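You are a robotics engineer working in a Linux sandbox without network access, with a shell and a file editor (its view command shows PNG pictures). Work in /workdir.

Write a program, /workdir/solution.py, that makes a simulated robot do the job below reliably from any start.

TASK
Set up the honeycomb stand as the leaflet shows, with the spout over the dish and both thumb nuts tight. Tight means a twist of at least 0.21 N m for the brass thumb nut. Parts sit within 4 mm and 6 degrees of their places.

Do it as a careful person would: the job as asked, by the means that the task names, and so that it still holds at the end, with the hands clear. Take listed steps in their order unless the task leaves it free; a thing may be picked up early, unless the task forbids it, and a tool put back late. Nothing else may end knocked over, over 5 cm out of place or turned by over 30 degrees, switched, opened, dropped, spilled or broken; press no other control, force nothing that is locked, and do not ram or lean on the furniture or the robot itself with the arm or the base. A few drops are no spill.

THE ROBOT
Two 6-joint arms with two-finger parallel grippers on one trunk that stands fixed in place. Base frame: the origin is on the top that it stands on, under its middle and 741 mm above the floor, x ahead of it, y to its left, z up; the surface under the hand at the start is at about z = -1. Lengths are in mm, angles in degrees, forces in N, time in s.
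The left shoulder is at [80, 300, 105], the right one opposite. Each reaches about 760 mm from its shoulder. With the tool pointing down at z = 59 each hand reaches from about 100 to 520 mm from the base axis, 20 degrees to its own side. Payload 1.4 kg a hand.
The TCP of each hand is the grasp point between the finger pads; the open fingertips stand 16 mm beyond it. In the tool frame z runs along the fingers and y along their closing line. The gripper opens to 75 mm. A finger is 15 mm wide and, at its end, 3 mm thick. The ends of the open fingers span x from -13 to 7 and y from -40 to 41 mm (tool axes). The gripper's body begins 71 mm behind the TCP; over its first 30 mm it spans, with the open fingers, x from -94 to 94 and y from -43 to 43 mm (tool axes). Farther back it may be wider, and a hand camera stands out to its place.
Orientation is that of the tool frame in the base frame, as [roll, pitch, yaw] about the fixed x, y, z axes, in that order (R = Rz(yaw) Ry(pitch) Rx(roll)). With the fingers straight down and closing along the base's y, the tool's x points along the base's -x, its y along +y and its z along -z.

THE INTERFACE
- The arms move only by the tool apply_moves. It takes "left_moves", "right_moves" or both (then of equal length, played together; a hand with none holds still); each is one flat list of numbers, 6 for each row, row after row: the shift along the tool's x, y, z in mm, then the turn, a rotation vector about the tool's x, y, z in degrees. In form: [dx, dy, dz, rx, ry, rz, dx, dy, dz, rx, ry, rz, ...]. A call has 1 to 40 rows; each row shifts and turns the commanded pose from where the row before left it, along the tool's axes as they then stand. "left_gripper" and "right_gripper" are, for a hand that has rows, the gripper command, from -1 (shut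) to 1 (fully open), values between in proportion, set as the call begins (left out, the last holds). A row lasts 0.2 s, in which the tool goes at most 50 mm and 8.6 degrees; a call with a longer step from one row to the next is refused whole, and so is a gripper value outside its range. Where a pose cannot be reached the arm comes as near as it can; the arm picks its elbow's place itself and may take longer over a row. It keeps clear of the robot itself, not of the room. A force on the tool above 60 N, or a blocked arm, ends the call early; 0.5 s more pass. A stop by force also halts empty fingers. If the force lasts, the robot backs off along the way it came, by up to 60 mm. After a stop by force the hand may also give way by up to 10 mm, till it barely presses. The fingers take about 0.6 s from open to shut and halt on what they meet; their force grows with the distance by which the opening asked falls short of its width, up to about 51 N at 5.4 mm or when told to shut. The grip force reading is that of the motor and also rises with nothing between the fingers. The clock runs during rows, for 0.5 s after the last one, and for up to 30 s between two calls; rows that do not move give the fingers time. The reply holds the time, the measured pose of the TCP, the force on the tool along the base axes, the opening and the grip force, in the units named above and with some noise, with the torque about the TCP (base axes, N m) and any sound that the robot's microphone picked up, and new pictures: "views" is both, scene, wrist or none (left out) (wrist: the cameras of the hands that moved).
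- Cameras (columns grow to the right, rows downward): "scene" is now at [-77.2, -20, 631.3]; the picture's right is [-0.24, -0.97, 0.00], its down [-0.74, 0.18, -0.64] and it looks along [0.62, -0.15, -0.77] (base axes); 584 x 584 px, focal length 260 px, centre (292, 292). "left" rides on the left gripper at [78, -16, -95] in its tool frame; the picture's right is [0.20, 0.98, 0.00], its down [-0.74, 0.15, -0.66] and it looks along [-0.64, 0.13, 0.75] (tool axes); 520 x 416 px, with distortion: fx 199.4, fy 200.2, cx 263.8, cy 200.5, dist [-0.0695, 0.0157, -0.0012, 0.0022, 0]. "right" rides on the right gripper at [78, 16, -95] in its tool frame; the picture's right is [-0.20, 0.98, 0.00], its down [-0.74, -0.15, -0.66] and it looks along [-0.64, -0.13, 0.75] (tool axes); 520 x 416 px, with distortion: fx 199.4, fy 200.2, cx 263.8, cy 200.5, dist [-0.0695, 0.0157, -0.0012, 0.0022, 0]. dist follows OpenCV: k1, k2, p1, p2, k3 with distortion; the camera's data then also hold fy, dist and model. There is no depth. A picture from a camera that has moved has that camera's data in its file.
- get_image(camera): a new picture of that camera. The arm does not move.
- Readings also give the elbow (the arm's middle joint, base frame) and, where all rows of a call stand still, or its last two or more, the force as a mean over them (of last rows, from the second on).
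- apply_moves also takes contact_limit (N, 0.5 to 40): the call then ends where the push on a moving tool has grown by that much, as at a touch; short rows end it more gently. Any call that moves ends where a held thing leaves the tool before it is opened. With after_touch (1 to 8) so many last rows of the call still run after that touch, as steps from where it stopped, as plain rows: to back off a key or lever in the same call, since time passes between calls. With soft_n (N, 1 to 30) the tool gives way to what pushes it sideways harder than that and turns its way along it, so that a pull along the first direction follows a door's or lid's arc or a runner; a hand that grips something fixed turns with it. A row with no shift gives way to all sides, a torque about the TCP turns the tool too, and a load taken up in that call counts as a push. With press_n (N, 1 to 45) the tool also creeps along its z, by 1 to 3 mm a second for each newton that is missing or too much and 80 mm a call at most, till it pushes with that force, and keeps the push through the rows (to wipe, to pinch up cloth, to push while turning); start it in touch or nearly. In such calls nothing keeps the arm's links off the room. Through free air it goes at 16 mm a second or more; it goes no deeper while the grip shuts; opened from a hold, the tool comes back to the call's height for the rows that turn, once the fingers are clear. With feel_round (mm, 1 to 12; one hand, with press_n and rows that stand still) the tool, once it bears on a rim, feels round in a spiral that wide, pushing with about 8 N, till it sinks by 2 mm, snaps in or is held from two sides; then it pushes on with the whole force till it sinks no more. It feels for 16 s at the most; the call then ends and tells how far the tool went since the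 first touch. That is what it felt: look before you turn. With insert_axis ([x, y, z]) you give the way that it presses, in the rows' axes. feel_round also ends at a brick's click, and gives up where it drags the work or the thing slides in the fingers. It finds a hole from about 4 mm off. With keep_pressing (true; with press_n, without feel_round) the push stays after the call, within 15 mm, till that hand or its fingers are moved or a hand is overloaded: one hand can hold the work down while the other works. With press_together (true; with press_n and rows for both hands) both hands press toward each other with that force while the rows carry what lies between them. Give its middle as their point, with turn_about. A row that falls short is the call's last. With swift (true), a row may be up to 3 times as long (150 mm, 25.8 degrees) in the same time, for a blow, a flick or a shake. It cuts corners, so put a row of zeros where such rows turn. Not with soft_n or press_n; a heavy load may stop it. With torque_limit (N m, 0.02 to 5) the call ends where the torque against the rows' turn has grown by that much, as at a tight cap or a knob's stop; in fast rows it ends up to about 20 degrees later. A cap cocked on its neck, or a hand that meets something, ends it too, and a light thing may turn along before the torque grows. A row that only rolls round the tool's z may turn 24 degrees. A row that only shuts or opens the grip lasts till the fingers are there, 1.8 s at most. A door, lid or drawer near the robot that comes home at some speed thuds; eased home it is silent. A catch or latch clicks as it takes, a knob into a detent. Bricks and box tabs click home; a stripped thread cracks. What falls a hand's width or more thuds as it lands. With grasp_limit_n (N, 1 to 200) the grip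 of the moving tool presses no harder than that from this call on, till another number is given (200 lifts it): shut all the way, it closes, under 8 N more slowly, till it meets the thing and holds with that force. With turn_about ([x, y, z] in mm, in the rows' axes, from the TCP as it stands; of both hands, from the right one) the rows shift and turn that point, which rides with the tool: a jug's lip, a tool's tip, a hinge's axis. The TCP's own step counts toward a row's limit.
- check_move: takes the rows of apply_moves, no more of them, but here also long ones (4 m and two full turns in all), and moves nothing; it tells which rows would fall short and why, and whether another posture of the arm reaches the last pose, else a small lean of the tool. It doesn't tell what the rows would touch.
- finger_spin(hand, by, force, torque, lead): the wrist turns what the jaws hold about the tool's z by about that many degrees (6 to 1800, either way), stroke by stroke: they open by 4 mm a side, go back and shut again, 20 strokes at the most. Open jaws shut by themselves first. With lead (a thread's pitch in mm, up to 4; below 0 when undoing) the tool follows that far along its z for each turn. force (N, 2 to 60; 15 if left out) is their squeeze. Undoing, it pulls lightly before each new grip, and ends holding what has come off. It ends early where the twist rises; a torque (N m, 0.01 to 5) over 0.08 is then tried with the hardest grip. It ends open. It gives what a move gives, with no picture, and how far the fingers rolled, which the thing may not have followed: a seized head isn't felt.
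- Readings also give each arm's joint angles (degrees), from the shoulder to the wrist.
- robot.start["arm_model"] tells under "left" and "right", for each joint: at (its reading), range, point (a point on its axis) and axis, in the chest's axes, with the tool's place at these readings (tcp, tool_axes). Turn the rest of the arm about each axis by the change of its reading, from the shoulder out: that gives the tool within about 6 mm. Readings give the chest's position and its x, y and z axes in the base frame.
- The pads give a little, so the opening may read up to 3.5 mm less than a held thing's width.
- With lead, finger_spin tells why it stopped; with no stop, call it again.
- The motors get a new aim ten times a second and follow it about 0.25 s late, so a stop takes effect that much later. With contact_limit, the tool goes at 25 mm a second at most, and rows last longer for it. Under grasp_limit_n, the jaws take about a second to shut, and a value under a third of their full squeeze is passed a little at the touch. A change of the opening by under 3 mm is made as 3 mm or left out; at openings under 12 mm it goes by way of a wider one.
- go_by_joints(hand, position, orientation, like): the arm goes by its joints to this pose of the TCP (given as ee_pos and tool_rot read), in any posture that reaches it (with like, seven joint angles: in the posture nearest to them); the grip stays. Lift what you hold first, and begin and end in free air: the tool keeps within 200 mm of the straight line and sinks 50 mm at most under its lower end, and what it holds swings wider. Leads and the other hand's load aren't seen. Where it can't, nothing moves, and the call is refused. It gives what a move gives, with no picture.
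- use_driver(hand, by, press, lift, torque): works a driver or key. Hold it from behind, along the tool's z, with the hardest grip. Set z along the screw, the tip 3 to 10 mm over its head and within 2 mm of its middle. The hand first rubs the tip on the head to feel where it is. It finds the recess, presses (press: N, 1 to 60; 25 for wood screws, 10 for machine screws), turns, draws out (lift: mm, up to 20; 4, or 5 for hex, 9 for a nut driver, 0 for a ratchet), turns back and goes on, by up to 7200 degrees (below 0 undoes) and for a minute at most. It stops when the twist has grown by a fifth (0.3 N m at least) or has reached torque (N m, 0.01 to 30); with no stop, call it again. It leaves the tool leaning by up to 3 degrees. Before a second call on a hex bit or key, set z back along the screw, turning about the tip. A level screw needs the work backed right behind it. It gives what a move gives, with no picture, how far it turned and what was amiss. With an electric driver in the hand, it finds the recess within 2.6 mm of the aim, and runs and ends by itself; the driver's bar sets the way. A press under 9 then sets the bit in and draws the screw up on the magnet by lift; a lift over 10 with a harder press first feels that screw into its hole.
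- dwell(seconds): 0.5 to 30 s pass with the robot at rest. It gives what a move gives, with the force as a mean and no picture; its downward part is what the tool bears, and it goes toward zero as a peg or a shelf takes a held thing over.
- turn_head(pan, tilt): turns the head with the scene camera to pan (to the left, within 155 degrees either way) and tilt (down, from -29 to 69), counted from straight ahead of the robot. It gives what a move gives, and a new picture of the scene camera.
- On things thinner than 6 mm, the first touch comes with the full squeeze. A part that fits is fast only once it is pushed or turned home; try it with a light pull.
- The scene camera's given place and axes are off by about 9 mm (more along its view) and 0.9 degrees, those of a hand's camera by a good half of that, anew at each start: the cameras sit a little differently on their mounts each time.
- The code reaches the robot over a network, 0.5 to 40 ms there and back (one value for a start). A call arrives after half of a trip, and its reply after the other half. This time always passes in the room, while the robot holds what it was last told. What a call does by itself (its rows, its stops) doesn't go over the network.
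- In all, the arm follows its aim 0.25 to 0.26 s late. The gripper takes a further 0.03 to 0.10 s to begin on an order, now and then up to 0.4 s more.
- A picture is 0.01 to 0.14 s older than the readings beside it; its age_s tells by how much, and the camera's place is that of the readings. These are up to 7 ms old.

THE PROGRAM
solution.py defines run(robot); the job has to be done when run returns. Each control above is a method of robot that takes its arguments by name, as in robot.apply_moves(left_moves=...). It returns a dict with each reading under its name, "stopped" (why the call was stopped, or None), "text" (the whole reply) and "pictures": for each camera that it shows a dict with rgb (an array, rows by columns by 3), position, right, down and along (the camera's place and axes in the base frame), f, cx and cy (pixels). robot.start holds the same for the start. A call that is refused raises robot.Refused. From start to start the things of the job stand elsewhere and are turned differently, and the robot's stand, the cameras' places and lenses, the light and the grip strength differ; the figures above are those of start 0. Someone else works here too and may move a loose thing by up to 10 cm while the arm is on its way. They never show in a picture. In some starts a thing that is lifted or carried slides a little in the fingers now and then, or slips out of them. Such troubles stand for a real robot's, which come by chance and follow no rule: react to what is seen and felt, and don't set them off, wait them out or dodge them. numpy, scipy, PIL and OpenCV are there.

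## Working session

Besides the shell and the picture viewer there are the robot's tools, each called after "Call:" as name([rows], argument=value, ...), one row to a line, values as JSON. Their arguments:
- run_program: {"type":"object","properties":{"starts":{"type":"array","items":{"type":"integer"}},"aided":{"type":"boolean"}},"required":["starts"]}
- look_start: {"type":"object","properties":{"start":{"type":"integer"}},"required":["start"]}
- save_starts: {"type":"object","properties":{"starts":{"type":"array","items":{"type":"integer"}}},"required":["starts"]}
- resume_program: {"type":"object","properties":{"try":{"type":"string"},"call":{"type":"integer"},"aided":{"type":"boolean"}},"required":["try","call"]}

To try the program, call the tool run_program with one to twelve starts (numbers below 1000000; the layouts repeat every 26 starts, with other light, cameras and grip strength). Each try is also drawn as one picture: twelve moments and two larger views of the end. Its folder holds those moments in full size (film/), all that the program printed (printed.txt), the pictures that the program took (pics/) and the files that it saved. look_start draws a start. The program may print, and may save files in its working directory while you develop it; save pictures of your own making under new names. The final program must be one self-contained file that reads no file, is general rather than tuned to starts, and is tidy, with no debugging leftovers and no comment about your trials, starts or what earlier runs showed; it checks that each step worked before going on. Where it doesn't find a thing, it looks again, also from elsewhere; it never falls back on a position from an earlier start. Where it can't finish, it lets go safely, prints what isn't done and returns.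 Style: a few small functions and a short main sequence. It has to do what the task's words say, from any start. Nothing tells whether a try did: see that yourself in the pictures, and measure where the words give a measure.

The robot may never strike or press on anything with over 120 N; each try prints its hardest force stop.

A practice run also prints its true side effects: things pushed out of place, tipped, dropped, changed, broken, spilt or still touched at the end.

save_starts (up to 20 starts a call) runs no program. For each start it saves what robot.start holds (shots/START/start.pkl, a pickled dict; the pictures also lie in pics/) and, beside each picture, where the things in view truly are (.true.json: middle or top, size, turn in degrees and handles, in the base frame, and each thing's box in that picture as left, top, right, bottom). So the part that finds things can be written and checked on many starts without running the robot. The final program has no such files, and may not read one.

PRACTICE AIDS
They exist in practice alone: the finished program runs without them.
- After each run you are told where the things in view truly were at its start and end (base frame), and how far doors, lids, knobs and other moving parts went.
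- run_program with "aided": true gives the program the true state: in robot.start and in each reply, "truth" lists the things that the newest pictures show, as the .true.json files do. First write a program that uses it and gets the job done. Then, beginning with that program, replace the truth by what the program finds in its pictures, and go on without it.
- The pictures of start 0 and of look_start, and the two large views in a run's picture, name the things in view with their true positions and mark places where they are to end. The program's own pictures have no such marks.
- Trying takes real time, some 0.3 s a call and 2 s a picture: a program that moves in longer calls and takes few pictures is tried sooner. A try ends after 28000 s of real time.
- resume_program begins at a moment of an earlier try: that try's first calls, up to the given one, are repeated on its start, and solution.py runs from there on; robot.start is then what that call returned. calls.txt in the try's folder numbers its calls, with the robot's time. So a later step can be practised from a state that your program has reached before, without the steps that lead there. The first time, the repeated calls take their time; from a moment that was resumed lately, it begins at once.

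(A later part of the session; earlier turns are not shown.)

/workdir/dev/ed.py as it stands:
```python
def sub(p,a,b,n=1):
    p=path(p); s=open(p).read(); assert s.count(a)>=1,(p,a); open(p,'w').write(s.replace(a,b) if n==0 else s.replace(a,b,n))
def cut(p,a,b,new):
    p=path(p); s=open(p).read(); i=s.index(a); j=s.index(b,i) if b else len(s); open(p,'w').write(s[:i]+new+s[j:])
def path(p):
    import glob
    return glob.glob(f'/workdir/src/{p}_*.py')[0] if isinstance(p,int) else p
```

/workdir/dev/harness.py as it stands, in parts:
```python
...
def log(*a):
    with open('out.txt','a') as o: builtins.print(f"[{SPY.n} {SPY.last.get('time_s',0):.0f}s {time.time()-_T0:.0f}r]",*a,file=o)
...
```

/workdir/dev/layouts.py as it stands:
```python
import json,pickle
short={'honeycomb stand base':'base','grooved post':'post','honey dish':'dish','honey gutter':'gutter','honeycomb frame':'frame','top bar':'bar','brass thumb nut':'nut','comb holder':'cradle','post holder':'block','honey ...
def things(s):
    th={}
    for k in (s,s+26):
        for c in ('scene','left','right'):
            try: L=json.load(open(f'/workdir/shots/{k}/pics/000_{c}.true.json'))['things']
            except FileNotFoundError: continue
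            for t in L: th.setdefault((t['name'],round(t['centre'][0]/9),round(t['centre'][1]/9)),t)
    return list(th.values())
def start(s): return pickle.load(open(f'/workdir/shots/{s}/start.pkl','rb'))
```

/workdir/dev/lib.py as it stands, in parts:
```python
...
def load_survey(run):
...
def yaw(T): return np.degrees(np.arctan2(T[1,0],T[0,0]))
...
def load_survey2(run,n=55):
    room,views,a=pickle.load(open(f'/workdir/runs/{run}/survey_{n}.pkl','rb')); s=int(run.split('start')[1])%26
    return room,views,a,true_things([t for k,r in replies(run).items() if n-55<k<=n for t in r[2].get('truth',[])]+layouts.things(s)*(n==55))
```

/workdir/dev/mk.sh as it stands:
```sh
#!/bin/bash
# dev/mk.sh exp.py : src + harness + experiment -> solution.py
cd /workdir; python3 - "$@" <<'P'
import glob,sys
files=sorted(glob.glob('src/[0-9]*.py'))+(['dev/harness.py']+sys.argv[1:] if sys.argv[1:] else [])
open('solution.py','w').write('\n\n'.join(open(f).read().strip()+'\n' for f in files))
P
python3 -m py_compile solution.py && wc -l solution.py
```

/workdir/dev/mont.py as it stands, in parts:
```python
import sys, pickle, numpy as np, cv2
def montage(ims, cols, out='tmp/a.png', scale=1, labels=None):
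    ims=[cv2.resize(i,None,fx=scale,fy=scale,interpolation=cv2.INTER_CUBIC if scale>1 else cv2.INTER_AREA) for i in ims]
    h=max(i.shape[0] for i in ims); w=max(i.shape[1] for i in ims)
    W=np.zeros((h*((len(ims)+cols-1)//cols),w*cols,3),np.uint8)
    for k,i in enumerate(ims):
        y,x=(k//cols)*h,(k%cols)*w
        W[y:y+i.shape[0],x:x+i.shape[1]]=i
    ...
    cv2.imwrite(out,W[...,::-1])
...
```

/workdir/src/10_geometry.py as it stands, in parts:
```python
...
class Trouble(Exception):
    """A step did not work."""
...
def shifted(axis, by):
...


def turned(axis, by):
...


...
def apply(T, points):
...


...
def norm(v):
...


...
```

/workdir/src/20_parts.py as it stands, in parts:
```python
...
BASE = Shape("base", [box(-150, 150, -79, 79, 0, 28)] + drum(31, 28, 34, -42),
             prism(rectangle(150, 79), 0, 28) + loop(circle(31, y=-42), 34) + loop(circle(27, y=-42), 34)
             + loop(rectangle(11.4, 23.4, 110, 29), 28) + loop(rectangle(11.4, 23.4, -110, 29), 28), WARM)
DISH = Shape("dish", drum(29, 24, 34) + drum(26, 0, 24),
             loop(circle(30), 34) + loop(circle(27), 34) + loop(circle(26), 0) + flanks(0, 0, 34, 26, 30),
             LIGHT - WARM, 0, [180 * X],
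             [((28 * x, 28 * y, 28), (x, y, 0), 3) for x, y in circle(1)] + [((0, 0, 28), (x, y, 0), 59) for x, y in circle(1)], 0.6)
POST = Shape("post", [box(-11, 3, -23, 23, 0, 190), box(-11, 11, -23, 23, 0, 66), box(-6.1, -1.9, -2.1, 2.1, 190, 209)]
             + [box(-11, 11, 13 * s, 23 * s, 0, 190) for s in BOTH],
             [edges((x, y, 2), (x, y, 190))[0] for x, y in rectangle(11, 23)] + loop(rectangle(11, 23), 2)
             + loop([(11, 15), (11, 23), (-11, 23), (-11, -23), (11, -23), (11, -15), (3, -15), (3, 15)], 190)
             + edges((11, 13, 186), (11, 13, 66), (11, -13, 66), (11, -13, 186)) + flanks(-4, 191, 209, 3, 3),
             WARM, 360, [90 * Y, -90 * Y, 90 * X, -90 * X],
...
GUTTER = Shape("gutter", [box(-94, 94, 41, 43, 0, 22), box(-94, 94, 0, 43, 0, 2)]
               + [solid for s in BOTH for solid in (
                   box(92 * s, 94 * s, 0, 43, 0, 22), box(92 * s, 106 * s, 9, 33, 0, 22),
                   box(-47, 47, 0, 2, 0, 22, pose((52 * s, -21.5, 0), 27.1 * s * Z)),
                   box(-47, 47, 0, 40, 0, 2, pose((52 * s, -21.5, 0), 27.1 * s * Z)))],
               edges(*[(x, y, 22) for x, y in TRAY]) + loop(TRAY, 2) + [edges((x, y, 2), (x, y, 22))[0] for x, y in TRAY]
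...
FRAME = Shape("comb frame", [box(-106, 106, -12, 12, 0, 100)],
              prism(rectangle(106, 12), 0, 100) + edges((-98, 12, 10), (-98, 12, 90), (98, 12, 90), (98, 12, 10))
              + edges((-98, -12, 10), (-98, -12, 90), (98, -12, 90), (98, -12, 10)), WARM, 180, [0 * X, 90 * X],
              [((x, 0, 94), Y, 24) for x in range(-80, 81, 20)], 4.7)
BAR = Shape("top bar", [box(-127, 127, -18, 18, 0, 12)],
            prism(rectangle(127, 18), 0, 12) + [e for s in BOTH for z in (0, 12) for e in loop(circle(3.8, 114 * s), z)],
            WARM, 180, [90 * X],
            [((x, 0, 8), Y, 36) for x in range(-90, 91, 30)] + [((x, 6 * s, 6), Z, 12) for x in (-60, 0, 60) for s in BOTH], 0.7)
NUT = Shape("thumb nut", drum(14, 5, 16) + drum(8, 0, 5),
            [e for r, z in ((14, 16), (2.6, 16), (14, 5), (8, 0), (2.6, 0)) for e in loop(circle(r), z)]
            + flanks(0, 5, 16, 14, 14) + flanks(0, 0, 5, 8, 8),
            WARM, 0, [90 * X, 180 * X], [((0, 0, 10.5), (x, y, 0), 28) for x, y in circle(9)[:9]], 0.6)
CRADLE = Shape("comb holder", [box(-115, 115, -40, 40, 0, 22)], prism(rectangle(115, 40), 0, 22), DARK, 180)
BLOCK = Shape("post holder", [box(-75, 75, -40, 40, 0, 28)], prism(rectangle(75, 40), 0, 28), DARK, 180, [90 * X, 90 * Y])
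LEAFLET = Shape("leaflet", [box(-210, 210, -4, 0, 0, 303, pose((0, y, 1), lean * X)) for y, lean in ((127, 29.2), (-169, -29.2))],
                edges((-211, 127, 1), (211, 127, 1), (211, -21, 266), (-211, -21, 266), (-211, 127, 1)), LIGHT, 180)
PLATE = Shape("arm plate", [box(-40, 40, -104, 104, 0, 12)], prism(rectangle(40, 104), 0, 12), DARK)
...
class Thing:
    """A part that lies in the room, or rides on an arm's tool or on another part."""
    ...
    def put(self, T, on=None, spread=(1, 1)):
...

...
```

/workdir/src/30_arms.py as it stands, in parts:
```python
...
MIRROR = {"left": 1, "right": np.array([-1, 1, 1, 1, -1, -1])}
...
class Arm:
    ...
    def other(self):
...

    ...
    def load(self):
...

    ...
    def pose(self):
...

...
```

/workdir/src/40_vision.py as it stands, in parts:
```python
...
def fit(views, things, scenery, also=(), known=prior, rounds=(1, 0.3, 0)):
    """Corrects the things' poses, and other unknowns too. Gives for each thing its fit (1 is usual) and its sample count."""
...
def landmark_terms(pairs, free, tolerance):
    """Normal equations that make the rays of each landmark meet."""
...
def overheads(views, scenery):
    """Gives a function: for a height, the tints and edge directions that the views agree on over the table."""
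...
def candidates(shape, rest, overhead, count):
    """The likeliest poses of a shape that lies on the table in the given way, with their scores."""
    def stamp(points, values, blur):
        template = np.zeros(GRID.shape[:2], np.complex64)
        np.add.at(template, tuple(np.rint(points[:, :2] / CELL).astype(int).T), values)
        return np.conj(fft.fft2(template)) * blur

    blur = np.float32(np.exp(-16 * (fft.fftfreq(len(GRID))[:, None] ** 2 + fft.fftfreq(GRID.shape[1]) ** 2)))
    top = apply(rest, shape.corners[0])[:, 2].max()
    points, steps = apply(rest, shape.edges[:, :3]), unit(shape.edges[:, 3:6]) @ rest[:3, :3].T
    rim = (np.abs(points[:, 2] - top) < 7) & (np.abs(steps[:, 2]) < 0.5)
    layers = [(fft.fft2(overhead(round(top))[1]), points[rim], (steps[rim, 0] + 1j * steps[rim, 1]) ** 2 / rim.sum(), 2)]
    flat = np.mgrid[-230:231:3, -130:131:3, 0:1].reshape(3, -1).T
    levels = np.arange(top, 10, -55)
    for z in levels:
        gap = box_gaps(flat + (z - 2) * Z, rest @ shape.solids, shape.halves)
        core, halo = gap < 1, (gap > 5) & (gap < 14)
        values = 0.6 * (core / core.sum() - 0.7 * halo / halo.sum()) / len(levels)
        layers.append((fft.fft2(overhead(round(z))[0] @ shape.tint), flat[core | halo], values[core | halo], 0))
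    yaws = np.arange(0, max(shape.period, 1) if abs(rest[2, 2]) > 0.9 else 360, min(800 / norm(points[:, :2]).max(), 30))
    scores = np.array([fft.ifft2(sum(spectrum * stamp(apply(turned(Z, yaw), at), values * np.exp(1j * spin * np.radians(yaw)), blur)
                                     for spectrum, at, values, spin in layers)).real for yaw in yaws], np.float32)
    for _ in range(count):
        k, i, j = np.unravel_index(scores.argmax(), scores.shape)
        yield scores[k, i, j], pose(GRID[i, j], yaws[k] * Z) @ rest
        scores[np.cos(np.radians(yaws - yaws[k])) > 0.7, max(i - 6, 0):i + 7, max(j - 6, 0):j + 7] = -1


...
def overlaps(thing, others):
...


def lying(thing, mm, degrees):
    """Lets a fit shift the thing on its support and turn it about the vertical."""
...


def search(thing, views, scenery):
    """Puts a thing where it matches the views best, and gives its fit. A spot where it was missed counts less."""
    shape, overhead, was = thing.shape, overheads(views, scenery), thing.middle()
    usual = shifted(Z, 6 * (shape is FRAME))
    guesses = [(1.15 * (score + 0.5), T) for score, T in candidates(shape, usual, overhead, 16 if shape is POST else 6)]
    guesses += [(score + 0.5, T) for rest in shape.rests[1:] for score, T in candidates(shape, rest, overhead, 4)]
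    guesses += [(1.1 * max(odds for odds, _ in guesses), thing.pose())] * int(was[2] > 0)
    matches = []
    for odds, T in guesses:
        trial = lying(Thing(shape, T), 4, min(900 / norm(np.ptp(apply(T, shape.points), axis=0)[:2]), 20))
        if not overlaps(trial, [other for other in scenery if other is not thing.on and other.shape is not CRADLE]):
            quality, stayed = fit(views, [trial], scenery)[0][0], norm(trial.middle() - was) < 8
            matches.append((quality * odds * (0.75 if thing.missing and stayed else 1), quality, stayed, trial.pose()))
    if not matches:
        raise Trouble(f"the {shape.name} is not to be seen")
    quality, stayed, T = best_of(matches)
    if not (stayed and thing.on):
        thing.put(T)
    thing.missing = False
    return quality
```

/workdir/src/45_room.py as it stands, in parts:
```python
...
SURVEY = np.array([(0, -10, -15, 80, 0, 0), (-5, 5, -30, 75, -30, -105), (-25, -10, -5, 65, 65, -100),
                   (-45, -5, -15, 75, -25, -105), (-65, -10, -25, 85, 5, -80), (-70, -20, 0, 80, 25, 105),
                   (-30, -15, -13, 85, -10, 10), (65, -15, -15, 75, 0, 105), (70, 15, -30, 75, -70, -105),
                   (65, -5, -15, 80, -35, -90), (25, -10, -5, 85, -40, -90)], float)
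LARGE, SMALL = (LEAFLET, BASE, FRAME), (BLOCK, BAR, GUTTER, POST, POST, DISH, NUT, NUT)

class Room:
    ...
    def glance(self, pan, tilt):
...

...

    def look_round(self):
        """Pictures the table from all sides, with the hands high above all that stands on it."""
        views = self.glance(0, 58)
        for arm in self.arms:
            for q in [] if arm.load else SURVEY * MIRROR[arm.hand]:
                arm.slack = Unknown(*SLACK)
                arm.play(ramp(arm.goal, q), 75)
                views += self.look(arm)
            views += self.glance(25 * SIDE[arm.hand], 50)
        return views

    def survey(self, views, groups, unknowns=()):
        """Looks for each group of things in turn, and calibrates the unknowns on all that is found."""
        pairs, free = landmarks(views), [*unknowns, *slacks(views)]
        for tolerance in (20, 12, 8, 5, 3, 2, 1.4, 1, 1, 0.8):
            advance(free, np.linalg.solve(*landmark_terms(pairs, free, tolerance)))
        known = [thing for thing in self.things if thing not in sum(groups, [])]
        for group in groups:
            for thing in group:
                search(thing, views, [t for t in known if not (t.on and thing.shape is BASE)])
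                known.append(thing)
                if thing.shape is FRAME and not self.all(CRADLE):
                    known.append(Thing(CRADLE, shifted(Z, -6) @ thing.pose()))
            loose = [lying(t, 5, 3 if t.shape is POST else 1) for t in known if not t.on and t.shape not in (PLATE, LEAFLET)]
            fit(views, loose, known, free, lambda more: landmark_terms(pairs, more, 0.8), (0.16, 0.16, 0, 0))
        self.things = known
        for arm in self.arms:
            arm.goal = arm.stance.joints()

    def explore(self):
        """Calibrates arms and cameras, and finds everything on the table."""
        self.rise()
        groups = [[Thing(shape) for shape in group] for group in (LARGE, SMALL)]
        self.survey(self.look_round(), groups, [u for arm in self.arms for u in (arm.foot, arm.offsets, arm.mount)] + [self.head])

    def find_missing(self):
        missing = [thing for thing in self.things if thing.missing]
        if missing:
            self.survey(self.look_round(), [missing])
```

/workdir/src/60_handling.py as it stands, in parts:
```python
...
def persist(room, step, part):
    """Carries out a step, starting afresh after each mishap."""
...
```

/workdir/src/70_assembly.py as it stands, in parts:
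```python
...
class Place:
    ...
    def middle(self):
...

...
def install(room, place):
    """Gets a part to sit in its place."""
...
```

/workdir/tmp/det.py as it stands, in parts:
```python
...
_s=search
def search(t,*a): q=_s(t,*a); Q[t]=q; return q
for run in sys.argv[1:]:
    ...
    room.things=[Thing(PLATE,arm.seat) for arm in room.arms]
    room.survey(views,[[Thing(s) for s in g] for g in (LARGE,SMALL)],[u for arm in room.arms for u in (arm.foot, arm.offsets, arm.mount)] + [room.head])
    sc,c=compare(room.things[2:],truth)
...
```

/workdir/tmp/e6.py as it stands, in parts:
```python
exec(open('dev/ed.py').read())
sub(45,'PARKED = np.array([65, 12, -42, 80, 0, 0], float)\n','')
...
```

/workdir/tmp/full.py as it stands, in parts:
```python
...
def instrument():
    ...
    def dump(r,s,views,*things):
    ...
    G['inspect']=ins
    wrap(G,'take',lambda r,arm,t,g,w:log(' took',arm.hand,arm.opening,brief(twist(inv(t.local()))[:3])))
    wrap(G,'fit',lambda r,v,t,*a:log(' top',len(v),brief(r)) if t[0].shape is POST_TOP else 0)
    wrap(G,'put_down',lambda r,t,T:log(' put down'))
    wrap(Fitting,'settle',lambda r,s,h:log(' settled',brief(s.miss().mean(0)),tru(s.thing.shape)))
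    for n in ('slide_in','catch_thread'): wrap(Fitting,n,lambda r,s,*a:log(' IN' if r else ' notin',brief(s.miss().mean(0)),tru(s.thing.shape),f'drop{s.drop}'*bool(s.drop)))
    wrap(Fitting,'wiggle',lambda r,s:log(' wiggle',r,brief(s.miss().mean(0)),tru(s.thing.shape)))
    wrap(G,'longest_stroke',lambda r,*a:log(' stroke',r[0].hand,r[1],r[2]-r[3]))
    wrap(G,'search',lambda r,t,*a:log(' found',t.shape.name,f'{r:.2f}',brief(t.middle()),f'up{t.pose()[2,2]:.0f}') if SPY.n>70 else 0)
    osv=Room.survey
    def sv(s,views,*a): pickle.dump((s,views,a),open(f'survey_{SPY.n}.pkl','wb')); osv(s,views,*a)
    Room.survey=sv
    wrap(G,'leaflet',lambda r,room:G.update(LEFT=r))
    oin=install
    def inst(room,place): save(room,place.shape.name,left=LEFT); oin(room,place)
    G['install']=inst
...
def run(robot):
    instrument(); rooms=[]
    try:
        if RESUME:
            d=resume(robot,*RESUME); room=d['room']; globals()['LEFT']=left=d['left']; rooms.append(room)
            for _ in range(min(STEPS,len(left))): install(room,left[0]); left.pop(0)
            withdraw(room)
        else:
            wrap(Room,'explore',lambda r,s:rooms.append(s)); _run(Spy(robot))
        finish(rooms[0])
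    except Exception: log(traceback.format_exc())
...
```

```bash
cd /workdir && cp -r src bak/src_04 && python3 - <<'E'
exec(open('dev/ed.py').read())
sub(45,"LARGE, SMALL = (LEAFLET, BASE, FRAME), (BLOCK, BAR, GUTTER, POST, POST, DISH, NUT, NUT)","GROUPS = (LEAFLET, BASE, FRAME), (BLOCK, BAR, GUTTER), (DISH, NUT, NUT), (POST, POST)")
sub(45,"for group in (LARGE, SMALL)]","for group in GROUPS]")
sub('tmp/det.py',"(LARGE,SMALL)","GROUPS")
E
dev/mk.sh tmp/full.py; ls runs | tr '\n' ' '; df -h . | tail -1
(python3 tmp/det.py 009_start19 $(ls runs | grep -E '^02[34]_' | head -8) > tmp/d1.txt 2>&1 &) ; python3 tmp/det.py $(ls runs | grep -E '^02[34]_' | tail -8) > tmp/d2.txt 2>&1; cat tmp/d1.txt tmp/d2.txt
```

```text
1740 solution.py
002_start0 004_start9 005_start14 005_start7 005_start9 006_start9 008_start0 008_start2 008_start27 008_start29 008_start31 008_start4 009_start11 009_start12 009_start13 009_start19 009_start22 009_start24 009_start33 009_start36 009_start43 009_start57 009_start6 009_start8 010_start0 010_start3 010_start7 010_start9 011_start0 012_start0 013_start14 013_start2 013_start21 013_start5 013_start7 013_start8 014_start5 015_start5 016_start5 017_start5 018_start5 019_start5 020_start0 021_start2 021_start5 021_start7 022_start24 023_start0 023_start12 023_start15 023_start17 023_start22 023_start4 023_start7 023_start8 024_start1 024_start10 024_start13 024_start16 024_start22 024_start3 024_start4 024_start6 024_start8 024_start9 /dev/vda        252G  5.5G   76G   7% /
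009_start19 65s let7/10 bse5/11 cme7/7 cer0/6 per6/9 tar6/7 ger7/9 dsh10/12 tut12/14 tut10/12 pst8/9 pst7/8 [('comb holder', 3, 0)]
023_start0 66s let13/7 bse11/14 cme8/12 cer0/8 per12/13 tar6/8 ger10/10 dsh10/13 tut15/15 tut12/13 pst11/11 pst8/9 []
023_start12 67s let15/16 bse11/15 cme8/11 cer0/9 per7/12 tar7/9 ger12/12 dsh11/14 tut13/14 tut13/13 pst11/11 pst10/10 []
023_start15 68s let15/14 bse10/14 cme7/10 cer0/8 per9/10 tar7/8 ger10/10 dsh11/13 tut12/13 tut13/13 pst10/10 pst9/9 []
023_start17 64s let11/5 bse8/14 cme7/11 cer0/9 per12/12 tar8/8 ger10/10 dsh11/13 tut10/12 tut7/10 pst10/10 pst9/9 []
023_start22 68s let14/7 bse9/14 cme8/12 cer0/10 per11/13 tar8/9 ger10/11 dsh10/14 tut14/14 tut12/13 pst12/12 pst8/8 []
023_start4 71s let8/5 bse5/12 cme8/9 cer0/8 per8/11 tar5/7 ger7/8 dsh8/9 tut12/13 tut12/12 pst7/8 pst4/4 [('post', 282, 112)]
024_start13 64s let18/14 bse11/13 cme8/11 cer0/8 per9/10 tar8/8 ger9/10 dsh9/12 tut13/14 tut9/11 pst9/10 pst9/9 []
024_start16 67s let15/11 bse11/14 cme8/11 cer0/8 per11/13 tar7/7 ger10/12 dsh14/15 tut15/16 tut14/14 pst10/11 pst8/8 []
024_start22 63s let11/5 bse8/14 cme8/12 cer0/10 per11/13 tar8/9 ger11/11 dsh11/14 tut14/14 tut12/13 pst12/12 pst8/8 []
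024_start3 69s let8/4 bse6/13 cme9/11 cer0/8 per6/10 tar5/7 ger9/11 dsh7/10 tut13/13 tut10/12 pst7/8 pst8/9 []
024_start4 63s let12/5 bse8/12 cme7/11 cer0/8 per11/11 tar7/7 ger7/8 dsh9/9 tut13/13 tut12/12 pst8/8 pst9/9 []
024_start6 68s let7/4 bse7/13 cme8/9 cer0/7 per6/11 tar8/10 ger8/10 dsh11/14 tut12/13 tut11/12 pst9/11 pst6/6 [('comb frame', 4, 0), ('post', 448, -105)]
024_start8 70s let9/8 bse6/13 cme10/10 cer0/6 per5/10 tar6/8 ger9/11 dsh9/12 tut10/12 tut9/9 pst8/9 pst6/8 []
024_start9 65s let6/15 bse6/13 cme4/11 cer0/7 per10/11 tar7/8 ger8/9 dsh12/13 tut11/12 tut11/12 pst11/11 pst10/10 []
```

```bash
cd /workdir && sleep 60; cat tmp/d1.txt | tail -2; cat > tmp/dp.py <<'E'
exec(open('dev/lib.py').read())
for run in sys.argv[1:]:
    if os.path.exists(f'runs/{run}/survey_55.pkl'): room,views,_,truth=load_survey2(run)
    else: room,views,truth=load_survey(run)
    room.things=[Thing(PLATE,arm.seat) for arm in room.arms]
    room.survey(views,[[Thing(s) for s in g] for g in GROUPS[:3]],[u for arm in room.arms for u in (arm.foot, arm.offsets, arm.mount)] + [room.head])
    # truth into our frame
    m=[(t,min([o for o in truth if o.shape is t.shape],key=lambda o:norm(o.middle()-t.middle()))) for t in room.things if t.shape in (BASE,DISH,NUT,BAR,GUTTER)]
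    a=np.array([t.middle()[:2]@(1,1j) for t,o in m]); b=np.array([o.middle()[:2]@(1,1j) for t,o in m]); ok=abs(a-b)<25; a,b=a[ok],b[ok]
    r=((a-a.mean())*np.conj(b-b.mean())).sum()/(abs(b-b.mean())**2).sum()
    tp=[]
    for o in truth:
        if o.shape is POST:
            p=(o.pose()[:2,3]@(1,1j)-b.mean())*r+a.mean(); T=turned(Z,np.angle(r,1))@o.pose(); T[:2,3]=p.real,p.imag; tp.append(T)
    pickle.dump((room,views,tp),open(f'tmp/pp_{run}.pkl','wb'))
    print(run,[T[:3,3] for T in tp],[T[2,2] for T in tp],flush=True)
E
(python3 tmp/dp.py 023_start4 009_start19 024_start8 024_start3 > tmp/d1.txt 2>&1 &) ; python3 tmp/dp.py 024_start6 024_start4 023_start7 023_start8 ; sleep 5; cat tmp/d1.txt
```

```text
023_start7 62s let15/6 bse12/15 cme7/11 cer0/8 per11/13 tar9/10 ger11/12 dsh13/15 tut13/13 tut13/14 pst11/11 pst10/11 []
023_start8 61s let7/9 bse5/13 cme9/9 cer0/6 per5/10 tar6/8 ger9/11 dsh9/12 tut10/12 tut9/9 pst8/10 pst6/8 []
024_start6 [array([372.14, 530.22,   0.  ]), array([283.37, 664.11,   0.  ])] [np.float64(1.0), np.float64(1.0)]
024_start4 [array([138.83, 610.47,   0.  ]), array([102.23, 487.22,   0.  ])] [np.float64(1.0), np.float64(1.0000000000000002)]
023_start7 [array([385.76, 331.13,   0.  ]), array([179.83, 181.91,   0.  ])] [np.float64(0.9999999999999999), np.float64(0.9999999999999999)]
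023_start8 [array([193.79, 443.98,   0.  ]), array([470.13, 308.07,   0.  ])] [np.float64(1.0), np.float64(1.0000000000000002)]
023_start4 [array([134.83, 610.27,   0.  ]), array([ 98.11, 486.8 ,   0.  ])] [np.float64(0.9999999999999999), np.float64(1.0)]
009_start19 [array([173.26, 481.15,   0.  ]), array([353.51, 555.79,   0.  ])] [np.float64(1.0), np.float64(1.0)]
024_start8 [array([192.63, 444.12,   0.  ]), array([468.97, 308.31,   0.  ])] [np.float64(1.0), np.float64(1.0000000000000002)]
024_start3 [array([150.71,  36.37,   0.  ]), array([119.26, -26.5 ,   0.  ])] [np.float64(1.0), np.float64(1.0)]
```

```bash
cd /workdir && cat > tmp/dq.py <<'E'
exec(open('dev/lib.py').read())
for run in sys.argv[1:]:
    room,views,tp=pickle.load(open(f'tmp/pp_{run}.pkl','rb'))
    oh=overheads(views,room.things)
    c=list(candidates(POST,np.eye(4),oh,40))
    print(run)
    for T in tp:
        t=lying(Thing(POST,T),4,10); q,n=fit(views,[t],room.things)
        near=[(k,round(s,2),round(norm((U-T)[:2,3])),round((yaw(U)-yaw(T)+90)%180-90)) for k,(s,U) in enumerate(c) if norm((U-T)[:2,3])<30]
        qs=[round(fit(views,[lying(Thing(POST,c[k][1]),4,17)],room.things)[0][0],2) for k,*_ in near]
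        print('  ',T[:2,3],q,n,norm((t.pose()-T)[:2,3]).round(1),[tuple(map(float,x)) for x in near],list(map(float,qs)),'top',round(float(c[0][0]),2),round(float(c[15][0]),2))
E
python3 tmp/dq.py 023_start4 009_start19 024_start8 024_start3 024_start6 024_start4
```

```text
023_start4
   [134.83 610.27] [0.71] [491] 2.9 [(0.0, 0.30000001192092896, 6.0, 15.0), (2.0, 0.28999999165534973, 29.0, -75.0), (4.0, 0.25999999046325684, 4.0, -45.0), (5.0, 0.25, 25.0, -45.0), (6.0, 0.25, 11.0, 15.0), (8.0, 0.23999999463558197, 3.0, -45.0), (29.0, 0.1899999976158142, 25.0, -45.0)] [0.72, 0.3, 0.39, 0.38, 0.63, 0.3, 0.3] top 0.3 0.21
   [ 98.11 486.8 ] [0.57] [384] 2.3 [(1.0, 0.28999999165534973, 10.0, 16.0), (3.0, 0.27000001072883606, 6.0, 16.0), (13.0, 0.2199999988079071, 20.0, 76.0), (19.0, 0.20000000298023224, 27.0, 46.0), (22.0, 0.20000000298023224, 27.0, 46.0)] [0.57, 0.55, 0.28, 0.23, 0.26] top 0.3 0.21
009_start19
   [173.26 481.15] [0.77] [549] 1.8 [(0.0, 0.4399999976158142, 3.0, -6.0), (1.0, 0.3700000047683716, 9.0, -6.0), (9.0, 0.25999999046325684, 13.0, -66.0), (16.0, 0.23999999463558197, 12.0, 54.0), (32.0, 0.2199999988079071, 24.0, -66.0), (33.0, 0.2199999988079071, 14.0, 54.0), (35.0, 0.2199999988079071, 26.0, -66.0), (37.0, 0.2199999988079071, 13.0, -66.0)] [0.77, 0.62, 0.43, 0.41, 0.25, 0.44, 0.23, 0.37] top 0.44 0.24
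   [353.51 555.79] [0.65] [1097] 2.4 [(2.0, 0.3199999928474426, 21.0, 80.0), (3.0, 0.3199999928474426, 4.0, -10.0), (4.0, 0.30000001192092896, 12.0, -70.0), (5.0, 0.2800000011920929, 8.0, 20.0), (6.0, 0.2800000011920929, 17.0, 50.0), (14.0, 0.25, 23.0, 80.0), (18.0, 0.23999999463558197, 28.0, 80.0)] [0.28, 0.65, 0.31, 0.67, 0.31, 0.24, 0.29] top 0.44 0.24
024_start8
   [192.63 444.12] [0.79] [663] 1.7 [(2.0, 0.3100000023841858, 3.0, -4.0), (3.0, 0.25999999046325684, 11.0, -4.0), (5.0, 0.25, 12.0, 56.0), (7.0, 0.23999999463558197, 16.0, 56.0), (30.0, 0.20000000298023224, 23.0, 86.0)] [0.79, 0.6, 0.34, 0.28, 0.35] top 0.38 0.21
   [468.97 308.31] [0.62] [1377] 2.7 [(0.0, 0.3799999952316284, 1.0, -10.0), (1.0, 0.3400000035762787, 7.0, -10.0), (4.0, 0.25, 29.0, -70.0), (6.0, 0.25, 26.0, -70.0), (8.0, 0.23000000417232513, 10.0, 50.0), (13.0, 0.20999999344348907, 23.0, -70.0), (14.0, 0.20999999344348907, 27.0, -70.0), (20.0, 0.20999999344348907, 19.0, -70.0), (25.0, 0.20999999344348907, 22.0, 50.0), (28.0, 0.20000000298023224, 8.0, 50.0)] [0.61, 0.58, 0.23, 0.19, 0.44, 0.35, 0.35, 0.24, 0.31, 0.46] top 0.38 0.21
024_start3
   [150.71  36.37] [0.75] [895] 1.1 [(0.0, 0.49000000953674316, 1.0, -3.0), (1.0, 0.4300000071525574, 4.0, -3.0), (5.0, 0.23999999463558197, 9.0, 57.0), (25.0, 0.20999999344348907, 17.0, 57.0)] [0.75, 0.57, 0.27, 0.2] top 0.49 0.23
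   [119.26 -26.5 ] [0.76] [762] 1.5 [(2.0, 0.4099999964237213, 3.0, -3.0), (3.0, 0.36000001430511475, 5.0, -3.0), (17.0, 0.2199999988079071, 27.0, -3.0), (21.0, 0.2199999988079071, 15.0, 87.0), (26.0, 0.20999999344348907, 6.0, 57.0)] [0.76, 0.64, 0.22, 0.33, 0.26] top 0.49 0.23
024_start6
   [372.14 530.22] [0.94] [866] 0.6 [(0.0, 0.30000001192092896, 2.0, -14.0), (2.0, 0.28999999165534973, 10.0, -14.0), (17.0, 0.23000000417232513, 24.0, -74.0), (33.0, 0.20000000298023224, 27.0, -44.0), (38.0, 0.1899999976158142, 18.0, 46.0)] [0.95, 0.66, 0.45, 0.26, 0.38] top 0.3 0.23
   [283.37 664.11] [0.76] [438] 0.4 [(10.0, 0.25, 15.0, 79.0), (16.0, 0.23000000417232513, 5.0, 19.0), (24.0, 0.20999999344348907, 4.0, 19.0), (30.0, 0.20000000298023224, 17.0, 79.0)] [0.25, 0.75, 0.7, 0.34] top 0.3 0.23
024_start4
   [138.83 610.47] [0.85] [471] 2.1 [(0.0, 0.30000001192092896, 26.0, -75.0), (1.0, 0.28999999165534973, 3.0, 15.0), (3.0, 0.25999999046325684, 24.0, -75.0), (8.0, 0.2199999988079071, 22.0, -45.0), (10.0, 0.2199999988079071, 18.0, -75.0), (11.0, 0.2199999988079071, 8.0, 15.0), (15.0, 0.20000000298023224, 14.0, -45.0), (19.0, 0.20000000298023224, 9.0, -45.0)] [0.34, 0.85, 0.39, 0.4, 0.29, 0.75, 0.35, 0.37] top 0.3 0.2
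   [102.23 487.22] [0.87] [390] 1.6 [(2.0, 0.27000001072883606, 10.0, 16.0), (4.0, 0.25, 6.0, 16.0), (9.0, 0.2199999988079071, 29.0, 46.0), (17.0, 0.20000000298023224, 20.0, 76.0), (18.0, 0.20000000298023224, 27.0, 46.0)] [0.73, 0.88, 0.39, 0.32, 0.24] top 0.3 0.2
```

```bash
cd /workdir && cat > tmp/dr.py <<'E'
exec(open('dev/lib.py').read())
_b=best_of
def best_of(m):
    for x in sorted(m,key=lambda e:-e[0])[:4]: print('    ',round(float(x[0]),2),round(float(x[1]),2),x[3][:3,3],x[3][2,2].round())
    return _b(m)
for run in sys.argv[1:]:
    room,views,tp=pickle.load(open(f'tmp/pp_{run}.pkl','rb'))
    print(run,[T[:2,3] for T in tp])
    for k in range(2):
        t=Thing(POST); t0=time.time(); search(t,views,room.things); room.things.append(t); print(time.time()-t0)
E
python3 tmp/dr.py 023_start4
```

```text
023_start4 [array([134.83, 610.27]), array([ 98.11, 486.8 ])]
     0.66 0.72 [137.28 608.65   0.  ] 1.0
     0.55 0.64 [137.34 608.49  -0.  ] 1.0
     0.52 0.57 [ 99.94 486.51   0.01] 1.0
     0.5 0.42 [416.09 404.28  22.99] 0.0
7.142832040786743
     0.53 0.58 [ 99.95 486.48   0.01] 1.0
     0.51 0.42 [416.14 403.98  22.99] 0.0
     0.49 0.41 [391.82 589.83  22.99] -0.0
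     0.49 0.55 [100.53 486.33   0.03] 1.0
7.241831541061401
```

```bash
cd /workdir && python3 - <<'E'
exec(open('dev/ed.py').read())
sub(40,"min(800 / norm(points[:, :2]).max(), 30))","min(800 / norm(points[:, :2]).max(), 24))")
cut(40,"def search(",None,'''def search(thing, views, scenery):
    """Puts a thing where it matches the views best. A spot where it was missed counts less."""
    shape, overhead, was = thing.shape, overheads(views, scenery), thing.middle()
    usual = shifted(Z, 6 * (shape is FRAME))
    guesses = [(1.3 * (score + 0.5), T) for score, T in candidates(shape, usual, overhead, 24 if shape is POST else 6)]
    guesses += [(score + 0.5, T) for rest in shape.rests[1:] for score, T in candidates(shape, rest, overhead, 4)]
    guesses += [(1.2 * max(odds for odds, _ in guesses), thing.pose())] * int(was[2] > 0)
    solid = [other for other in scenery if other is not thing.on and (other.shape, shape) != (CRADLE, FRAME)]
    matches = []
    for odds, T in guesses:
        trial = lying(Thing(shape, T), 4, min(900 / norm(np.ptp(apply(T, shape.points), axis=0)[:2]), 20))
        if not overlaps(trial, solid):
            quality, stayed = fit(views, [trial], scenery)[0][0], norm(trial.middle() - was) < 8
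            matches.append((quality ** 2 * odds * (0.6 if thing.missing and stayed else 1), quality, stayed, trial.pose()))
    if not matches:
        raise Trouble(f"the {shape.name} is not to be seen")
    quality, stayed, T = best_of(matches)
    if not (stayed and thing.on):
        thing.put(T)
    thing.missing = False
    return quality
''')
E
dev/mk.sh tmp/full.py; (python3 tmp/dr.py 023_start4 009_start19 024_start8 024_start3 > tmp/d1.txt 2>&1 &) ; python3 tmp/dr.py 024_start6 024_start4 023_start7 023_start8 ; sleep 5; cat tmp/d1.txt
```

```text
1741 solution.py
024_start6 [array([372.14, 530.22]), array([283.37, 664.11])]
     0.99 0.95 [371.74 529.75  -0.04] 1.0
     0.55 0.76 [283.38 663.73  -0.01] 1.0
     0.45 0.66 [371.87 529.76  -0.03] 1.0
     0.29 0.55 [-69.44 379.73  -0.  ] 1.0
7.165911674499512
     0.55 0.76 [283.38 663.73  -0.01] 1.0
     0.47 0.71 [283.22 665.12  -0.  ] 1.0
     0.3 0.57 [-67.19 412.56  -0.01] 1.0
     0.3 0.56 [-69.46 379.62  -0.  ] 1.0
7.459599733352661
024_start4 [array([138.83, 610.47]), array([102.23, 487.22])]
     0.77 0.88 [103.6  486.36   0.03] 1.0
     0.73 0.85 [139.73 608.54   0.02] 1.0
     0.51 0.75 [139.79 608.62   0.01] 1.0
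     0.51 0.72 [103.41 486.6    0.01] 1.0
6.873600244522095
     0.72 0.84 [139.8  608.53   0.02] 1.0
     0.51 0.73 [139.81 608.39   0.01] 1.0
     0.2 0.46 [139.28 607.67  -0.  ] 1.0
     0.18 0.42 [146.32 594.06   0.  ] 1.0
6.913159132003784
023_start7 [array([385.76, 331.13]), array([179.83, 181.91])]
     1.47 1.07 [179.48 181.16   0.02] 1.0
     1.22 1.02 [385.36 330.42   0.1 ] 1.0
     0.93 0.87 [179.5  181.13   0.02] 1.0
     0.55 0.71 [385.31 330.38   0.06] 1.0
7.199938058853149
     1.23 1.02 [385.36 330.42   0.1 ] 1.0
     0.53 0.7 [385.34 330.45   0.06] 1.0
     0.42 0.63 [384.89 331.55   0.06] 1.0
     0.14 0.37 [389.82 344.88   0.03] 1.0
7.096400737762451
023_start8 [array([193.79, 443.98]), array([470.13, 308.07])]
     0.63 0.77 [195.63 444.33  -0.02] 1.0
     0.43 0.61 [472.97 308.56  -0.02] 1.0
     0.35 0.57 [473.21 308.39   0.01] 1.0
     0.35 0.59 [195.53 444.34  -0.02] 1.0
6.8694047927856445
     0.43 0.61 [473.   308.57  -0.02] 1.0
     0.35 0.57 [473.16 308.26   0.01] 1.0
     0.18 0.44 [471.94 307.83   0.  ] 1.0
     0.18 0.43 [472.41 308.27   0.01] 1.0
7.342984437942505
023_start4 [array([134.83, 610.27]), array([ 98.11, 486.8 ])]
     0.53 0.71 [137.29 608.65   0.  ] 1.0
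     0.4 0.64 [137.31 608.5   -0.  ] 1.0
     0.34 0.57 [100.39 486.31   0.03] 1.0
     0.32 0.56 [ 99.85 486.6    0.01] 1.0
7.431446552276611
     0.34 0.57 [100.39 486.31   0.03] 1.0
     0.32 0.56 [ 99.85 486.62   0.01] 1.0
     0.14 0.39 [ 92.52 519.02   0.  ] 1.0
     0.12 0.37 [ 92.61 519.08   0.  ] 1.0
7.691205739974976
009_start19 [array([173.26, 481.15]), array([353.51, 555.79])]
     0.71 0.77 [174.34 482.56  -0.04] 1.0
     0.47 0.68 [356.16 555.83  -0.01] 1.0
     0.45 0.65 [355.81 555.21  -0.06] 1.0
     0.44 0.62 [174.4  482.43  -0.02] 1.0
7.499435186386108
     0.47 0.68 [356.16 555.84  -0.01] 1.0
     0.45 0.65 [355.8  555.19  -0.07] 1.0
     0.13 0.35 [353.46 549.99  -0.01] 1.0
     0.13 0.36 [171.24 467.64  -0.  ] 1.0
7.758233308792114
024_start8 [array([192.63, 444.12]), array([468.97, 308.31])]
     0.66 0.79 [194.29 444.28  -0.03] 1.0
     0.44 0.62 [471.59 308.7   -0.02] 1.0
     0.37 0.58 [471.73 308.48   0.01] 1.0
     0.35 0.59 [194.21 444.37  -0.02] 1.0
7.482344150543213
     0.44 0.62 [471.56 308.69  -0.02] 1.0
     0.37 0.58 [471.73 308.49   0.01] 1.0
     0.19 0.45 [470.69 308.12  -0.01] 1.0
     0.14 0.39 [469.04 307.45   0.  ] 1.0
7.255868196487427
024_start3 [array([150.71,  36.37]), array([119.26, -26.5 ])]
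     0.73 0.75 [151.55  37.05  -0.  ] 1.0
     0.68 0.76 [120.38 -25.56   0.03] 1.0
     0.44 0.64 [120.2  -25.58   0.01] 1.0
     0.37 0.57 [151.57  37.    -0.  ] 1.0
7.119515657424927
     0.81 0.83 [120.38 -25.57   0.03] 1.0
     0.5 0.69 [120.24 -25.61   0.01] 1.0
     0.07 0.27 [111.18 -33.64  -0.01] 1.0
     0.06 0.26 [125.93 -22.51  -0.  ] 1.0
7.500382661819458
```

```bash
cd /workdir && python3 - <<'E'
exec(open('dev/ed.py').read())
cut(40,"    matches = []\n    for odds",None,'''    matches = [(0, True, thing.pose())]
    for odds, T in guesses:
        trial = lying(Thing(shape, T), 4, min(900 / norm(np.ptp(apply(T, shape.points), axis=0)[:2]), 20))
        if not overlaps(trial, solid):
            quality, stayed = fit(views, [trial], scenery)[0][0], norm(trial.middle() - was) < 8
            matches.append((quality ** 2 * odds * (0.6 if thing.missing and stayed else 1), stayed, trial.pose()))
    stayed, T = best_of(matches)
    if not (stayed and thing.on):
        thing.put(T)
''')
sub(45,'''    def look_round(self):
        """Pictures the table from all sides, with the hands high above all that stands on it."""
        views = self.glance(0, 58)
        for arm in self.arms:
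            for q in [] if arm.load else SURVEY * MIRROR[arm.hand]:
''','''    def look_round(self, share=0):
        """Pictures the table from all sides and high above. With a share, the hands stop that much short of each spot."""
        views, spots = self.glance(0, 58), np.vstack([SURVEY[0], SURVEY[1:] - share * np.diff(SURVEY, axis=0)])
        for arm in self.arms:
            for q in [] if arm.load else spots * MIRROR[arm.hand]:
''')
sub(45,'''            fit(views, loose, known, free, lambda more: landmark_terms(pairs, more, 0.8), (0.16, 0.16, 0, 0))
        self.things = known
''','''            fits = fit(views, loose, known, free, lambda more: landmark_terms(pairs, more, 0.8), (0.16, 0.16, 0, 0))[0]
        for thing in sum(groups, []):
            thing.missing = dict(zip(loose, fits)).get(thing, 1) < 0.5
        self.things = known
''')
cut(45,"    def find_missing",None,'''    def find_missing(self):
        """Looks round for what is missing, and again from elsewhere. A doubtful match is left to the closer look before the grasp."""
        views = []
        for share in (0, 0.35, 0.7):
            missing = [thing for thing in self.things if thing.missing]
            if missing:
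                views += self.look_round(share)
                self.survey(views, [missing])
''')
sub('tmp/full.py',"""log(' found',t.shape.name,f'{r:.2f}',""","""log(' found',t.shape.name,""")
sub('tmp/full.py',"install(room,left[0]); left.pop(0)","persist(room,install,left[0]); left.pop(0)")
sub('tmp/det.py',"Q[t]=q; return q","Q[t]=0")
E
dev/mk.sh tmp/full.py; python3 tmp/det.py 023_start4
```

```text
1743 solution.py
023_start4 56s let0/5 bse0/12 cme0/9 cer0/7 per0/11 tar0/7 ger0/8 dsh0/9 tut0/13 tut0/12 pst0/8 pst0/8 [('post', 0, -179)]
```

```bash
cd /workdir && python3 - <<'E'
exec(open('dev/ed.py').read())
sub(45,'''                self.survey(views, [missing])
''','''                self.survey(views, [missing])
        for thing in self.things:
            thing.missing = False
''')
E
dev/mk.sh tmp/full.py
```

```text
1745 solution.py
```

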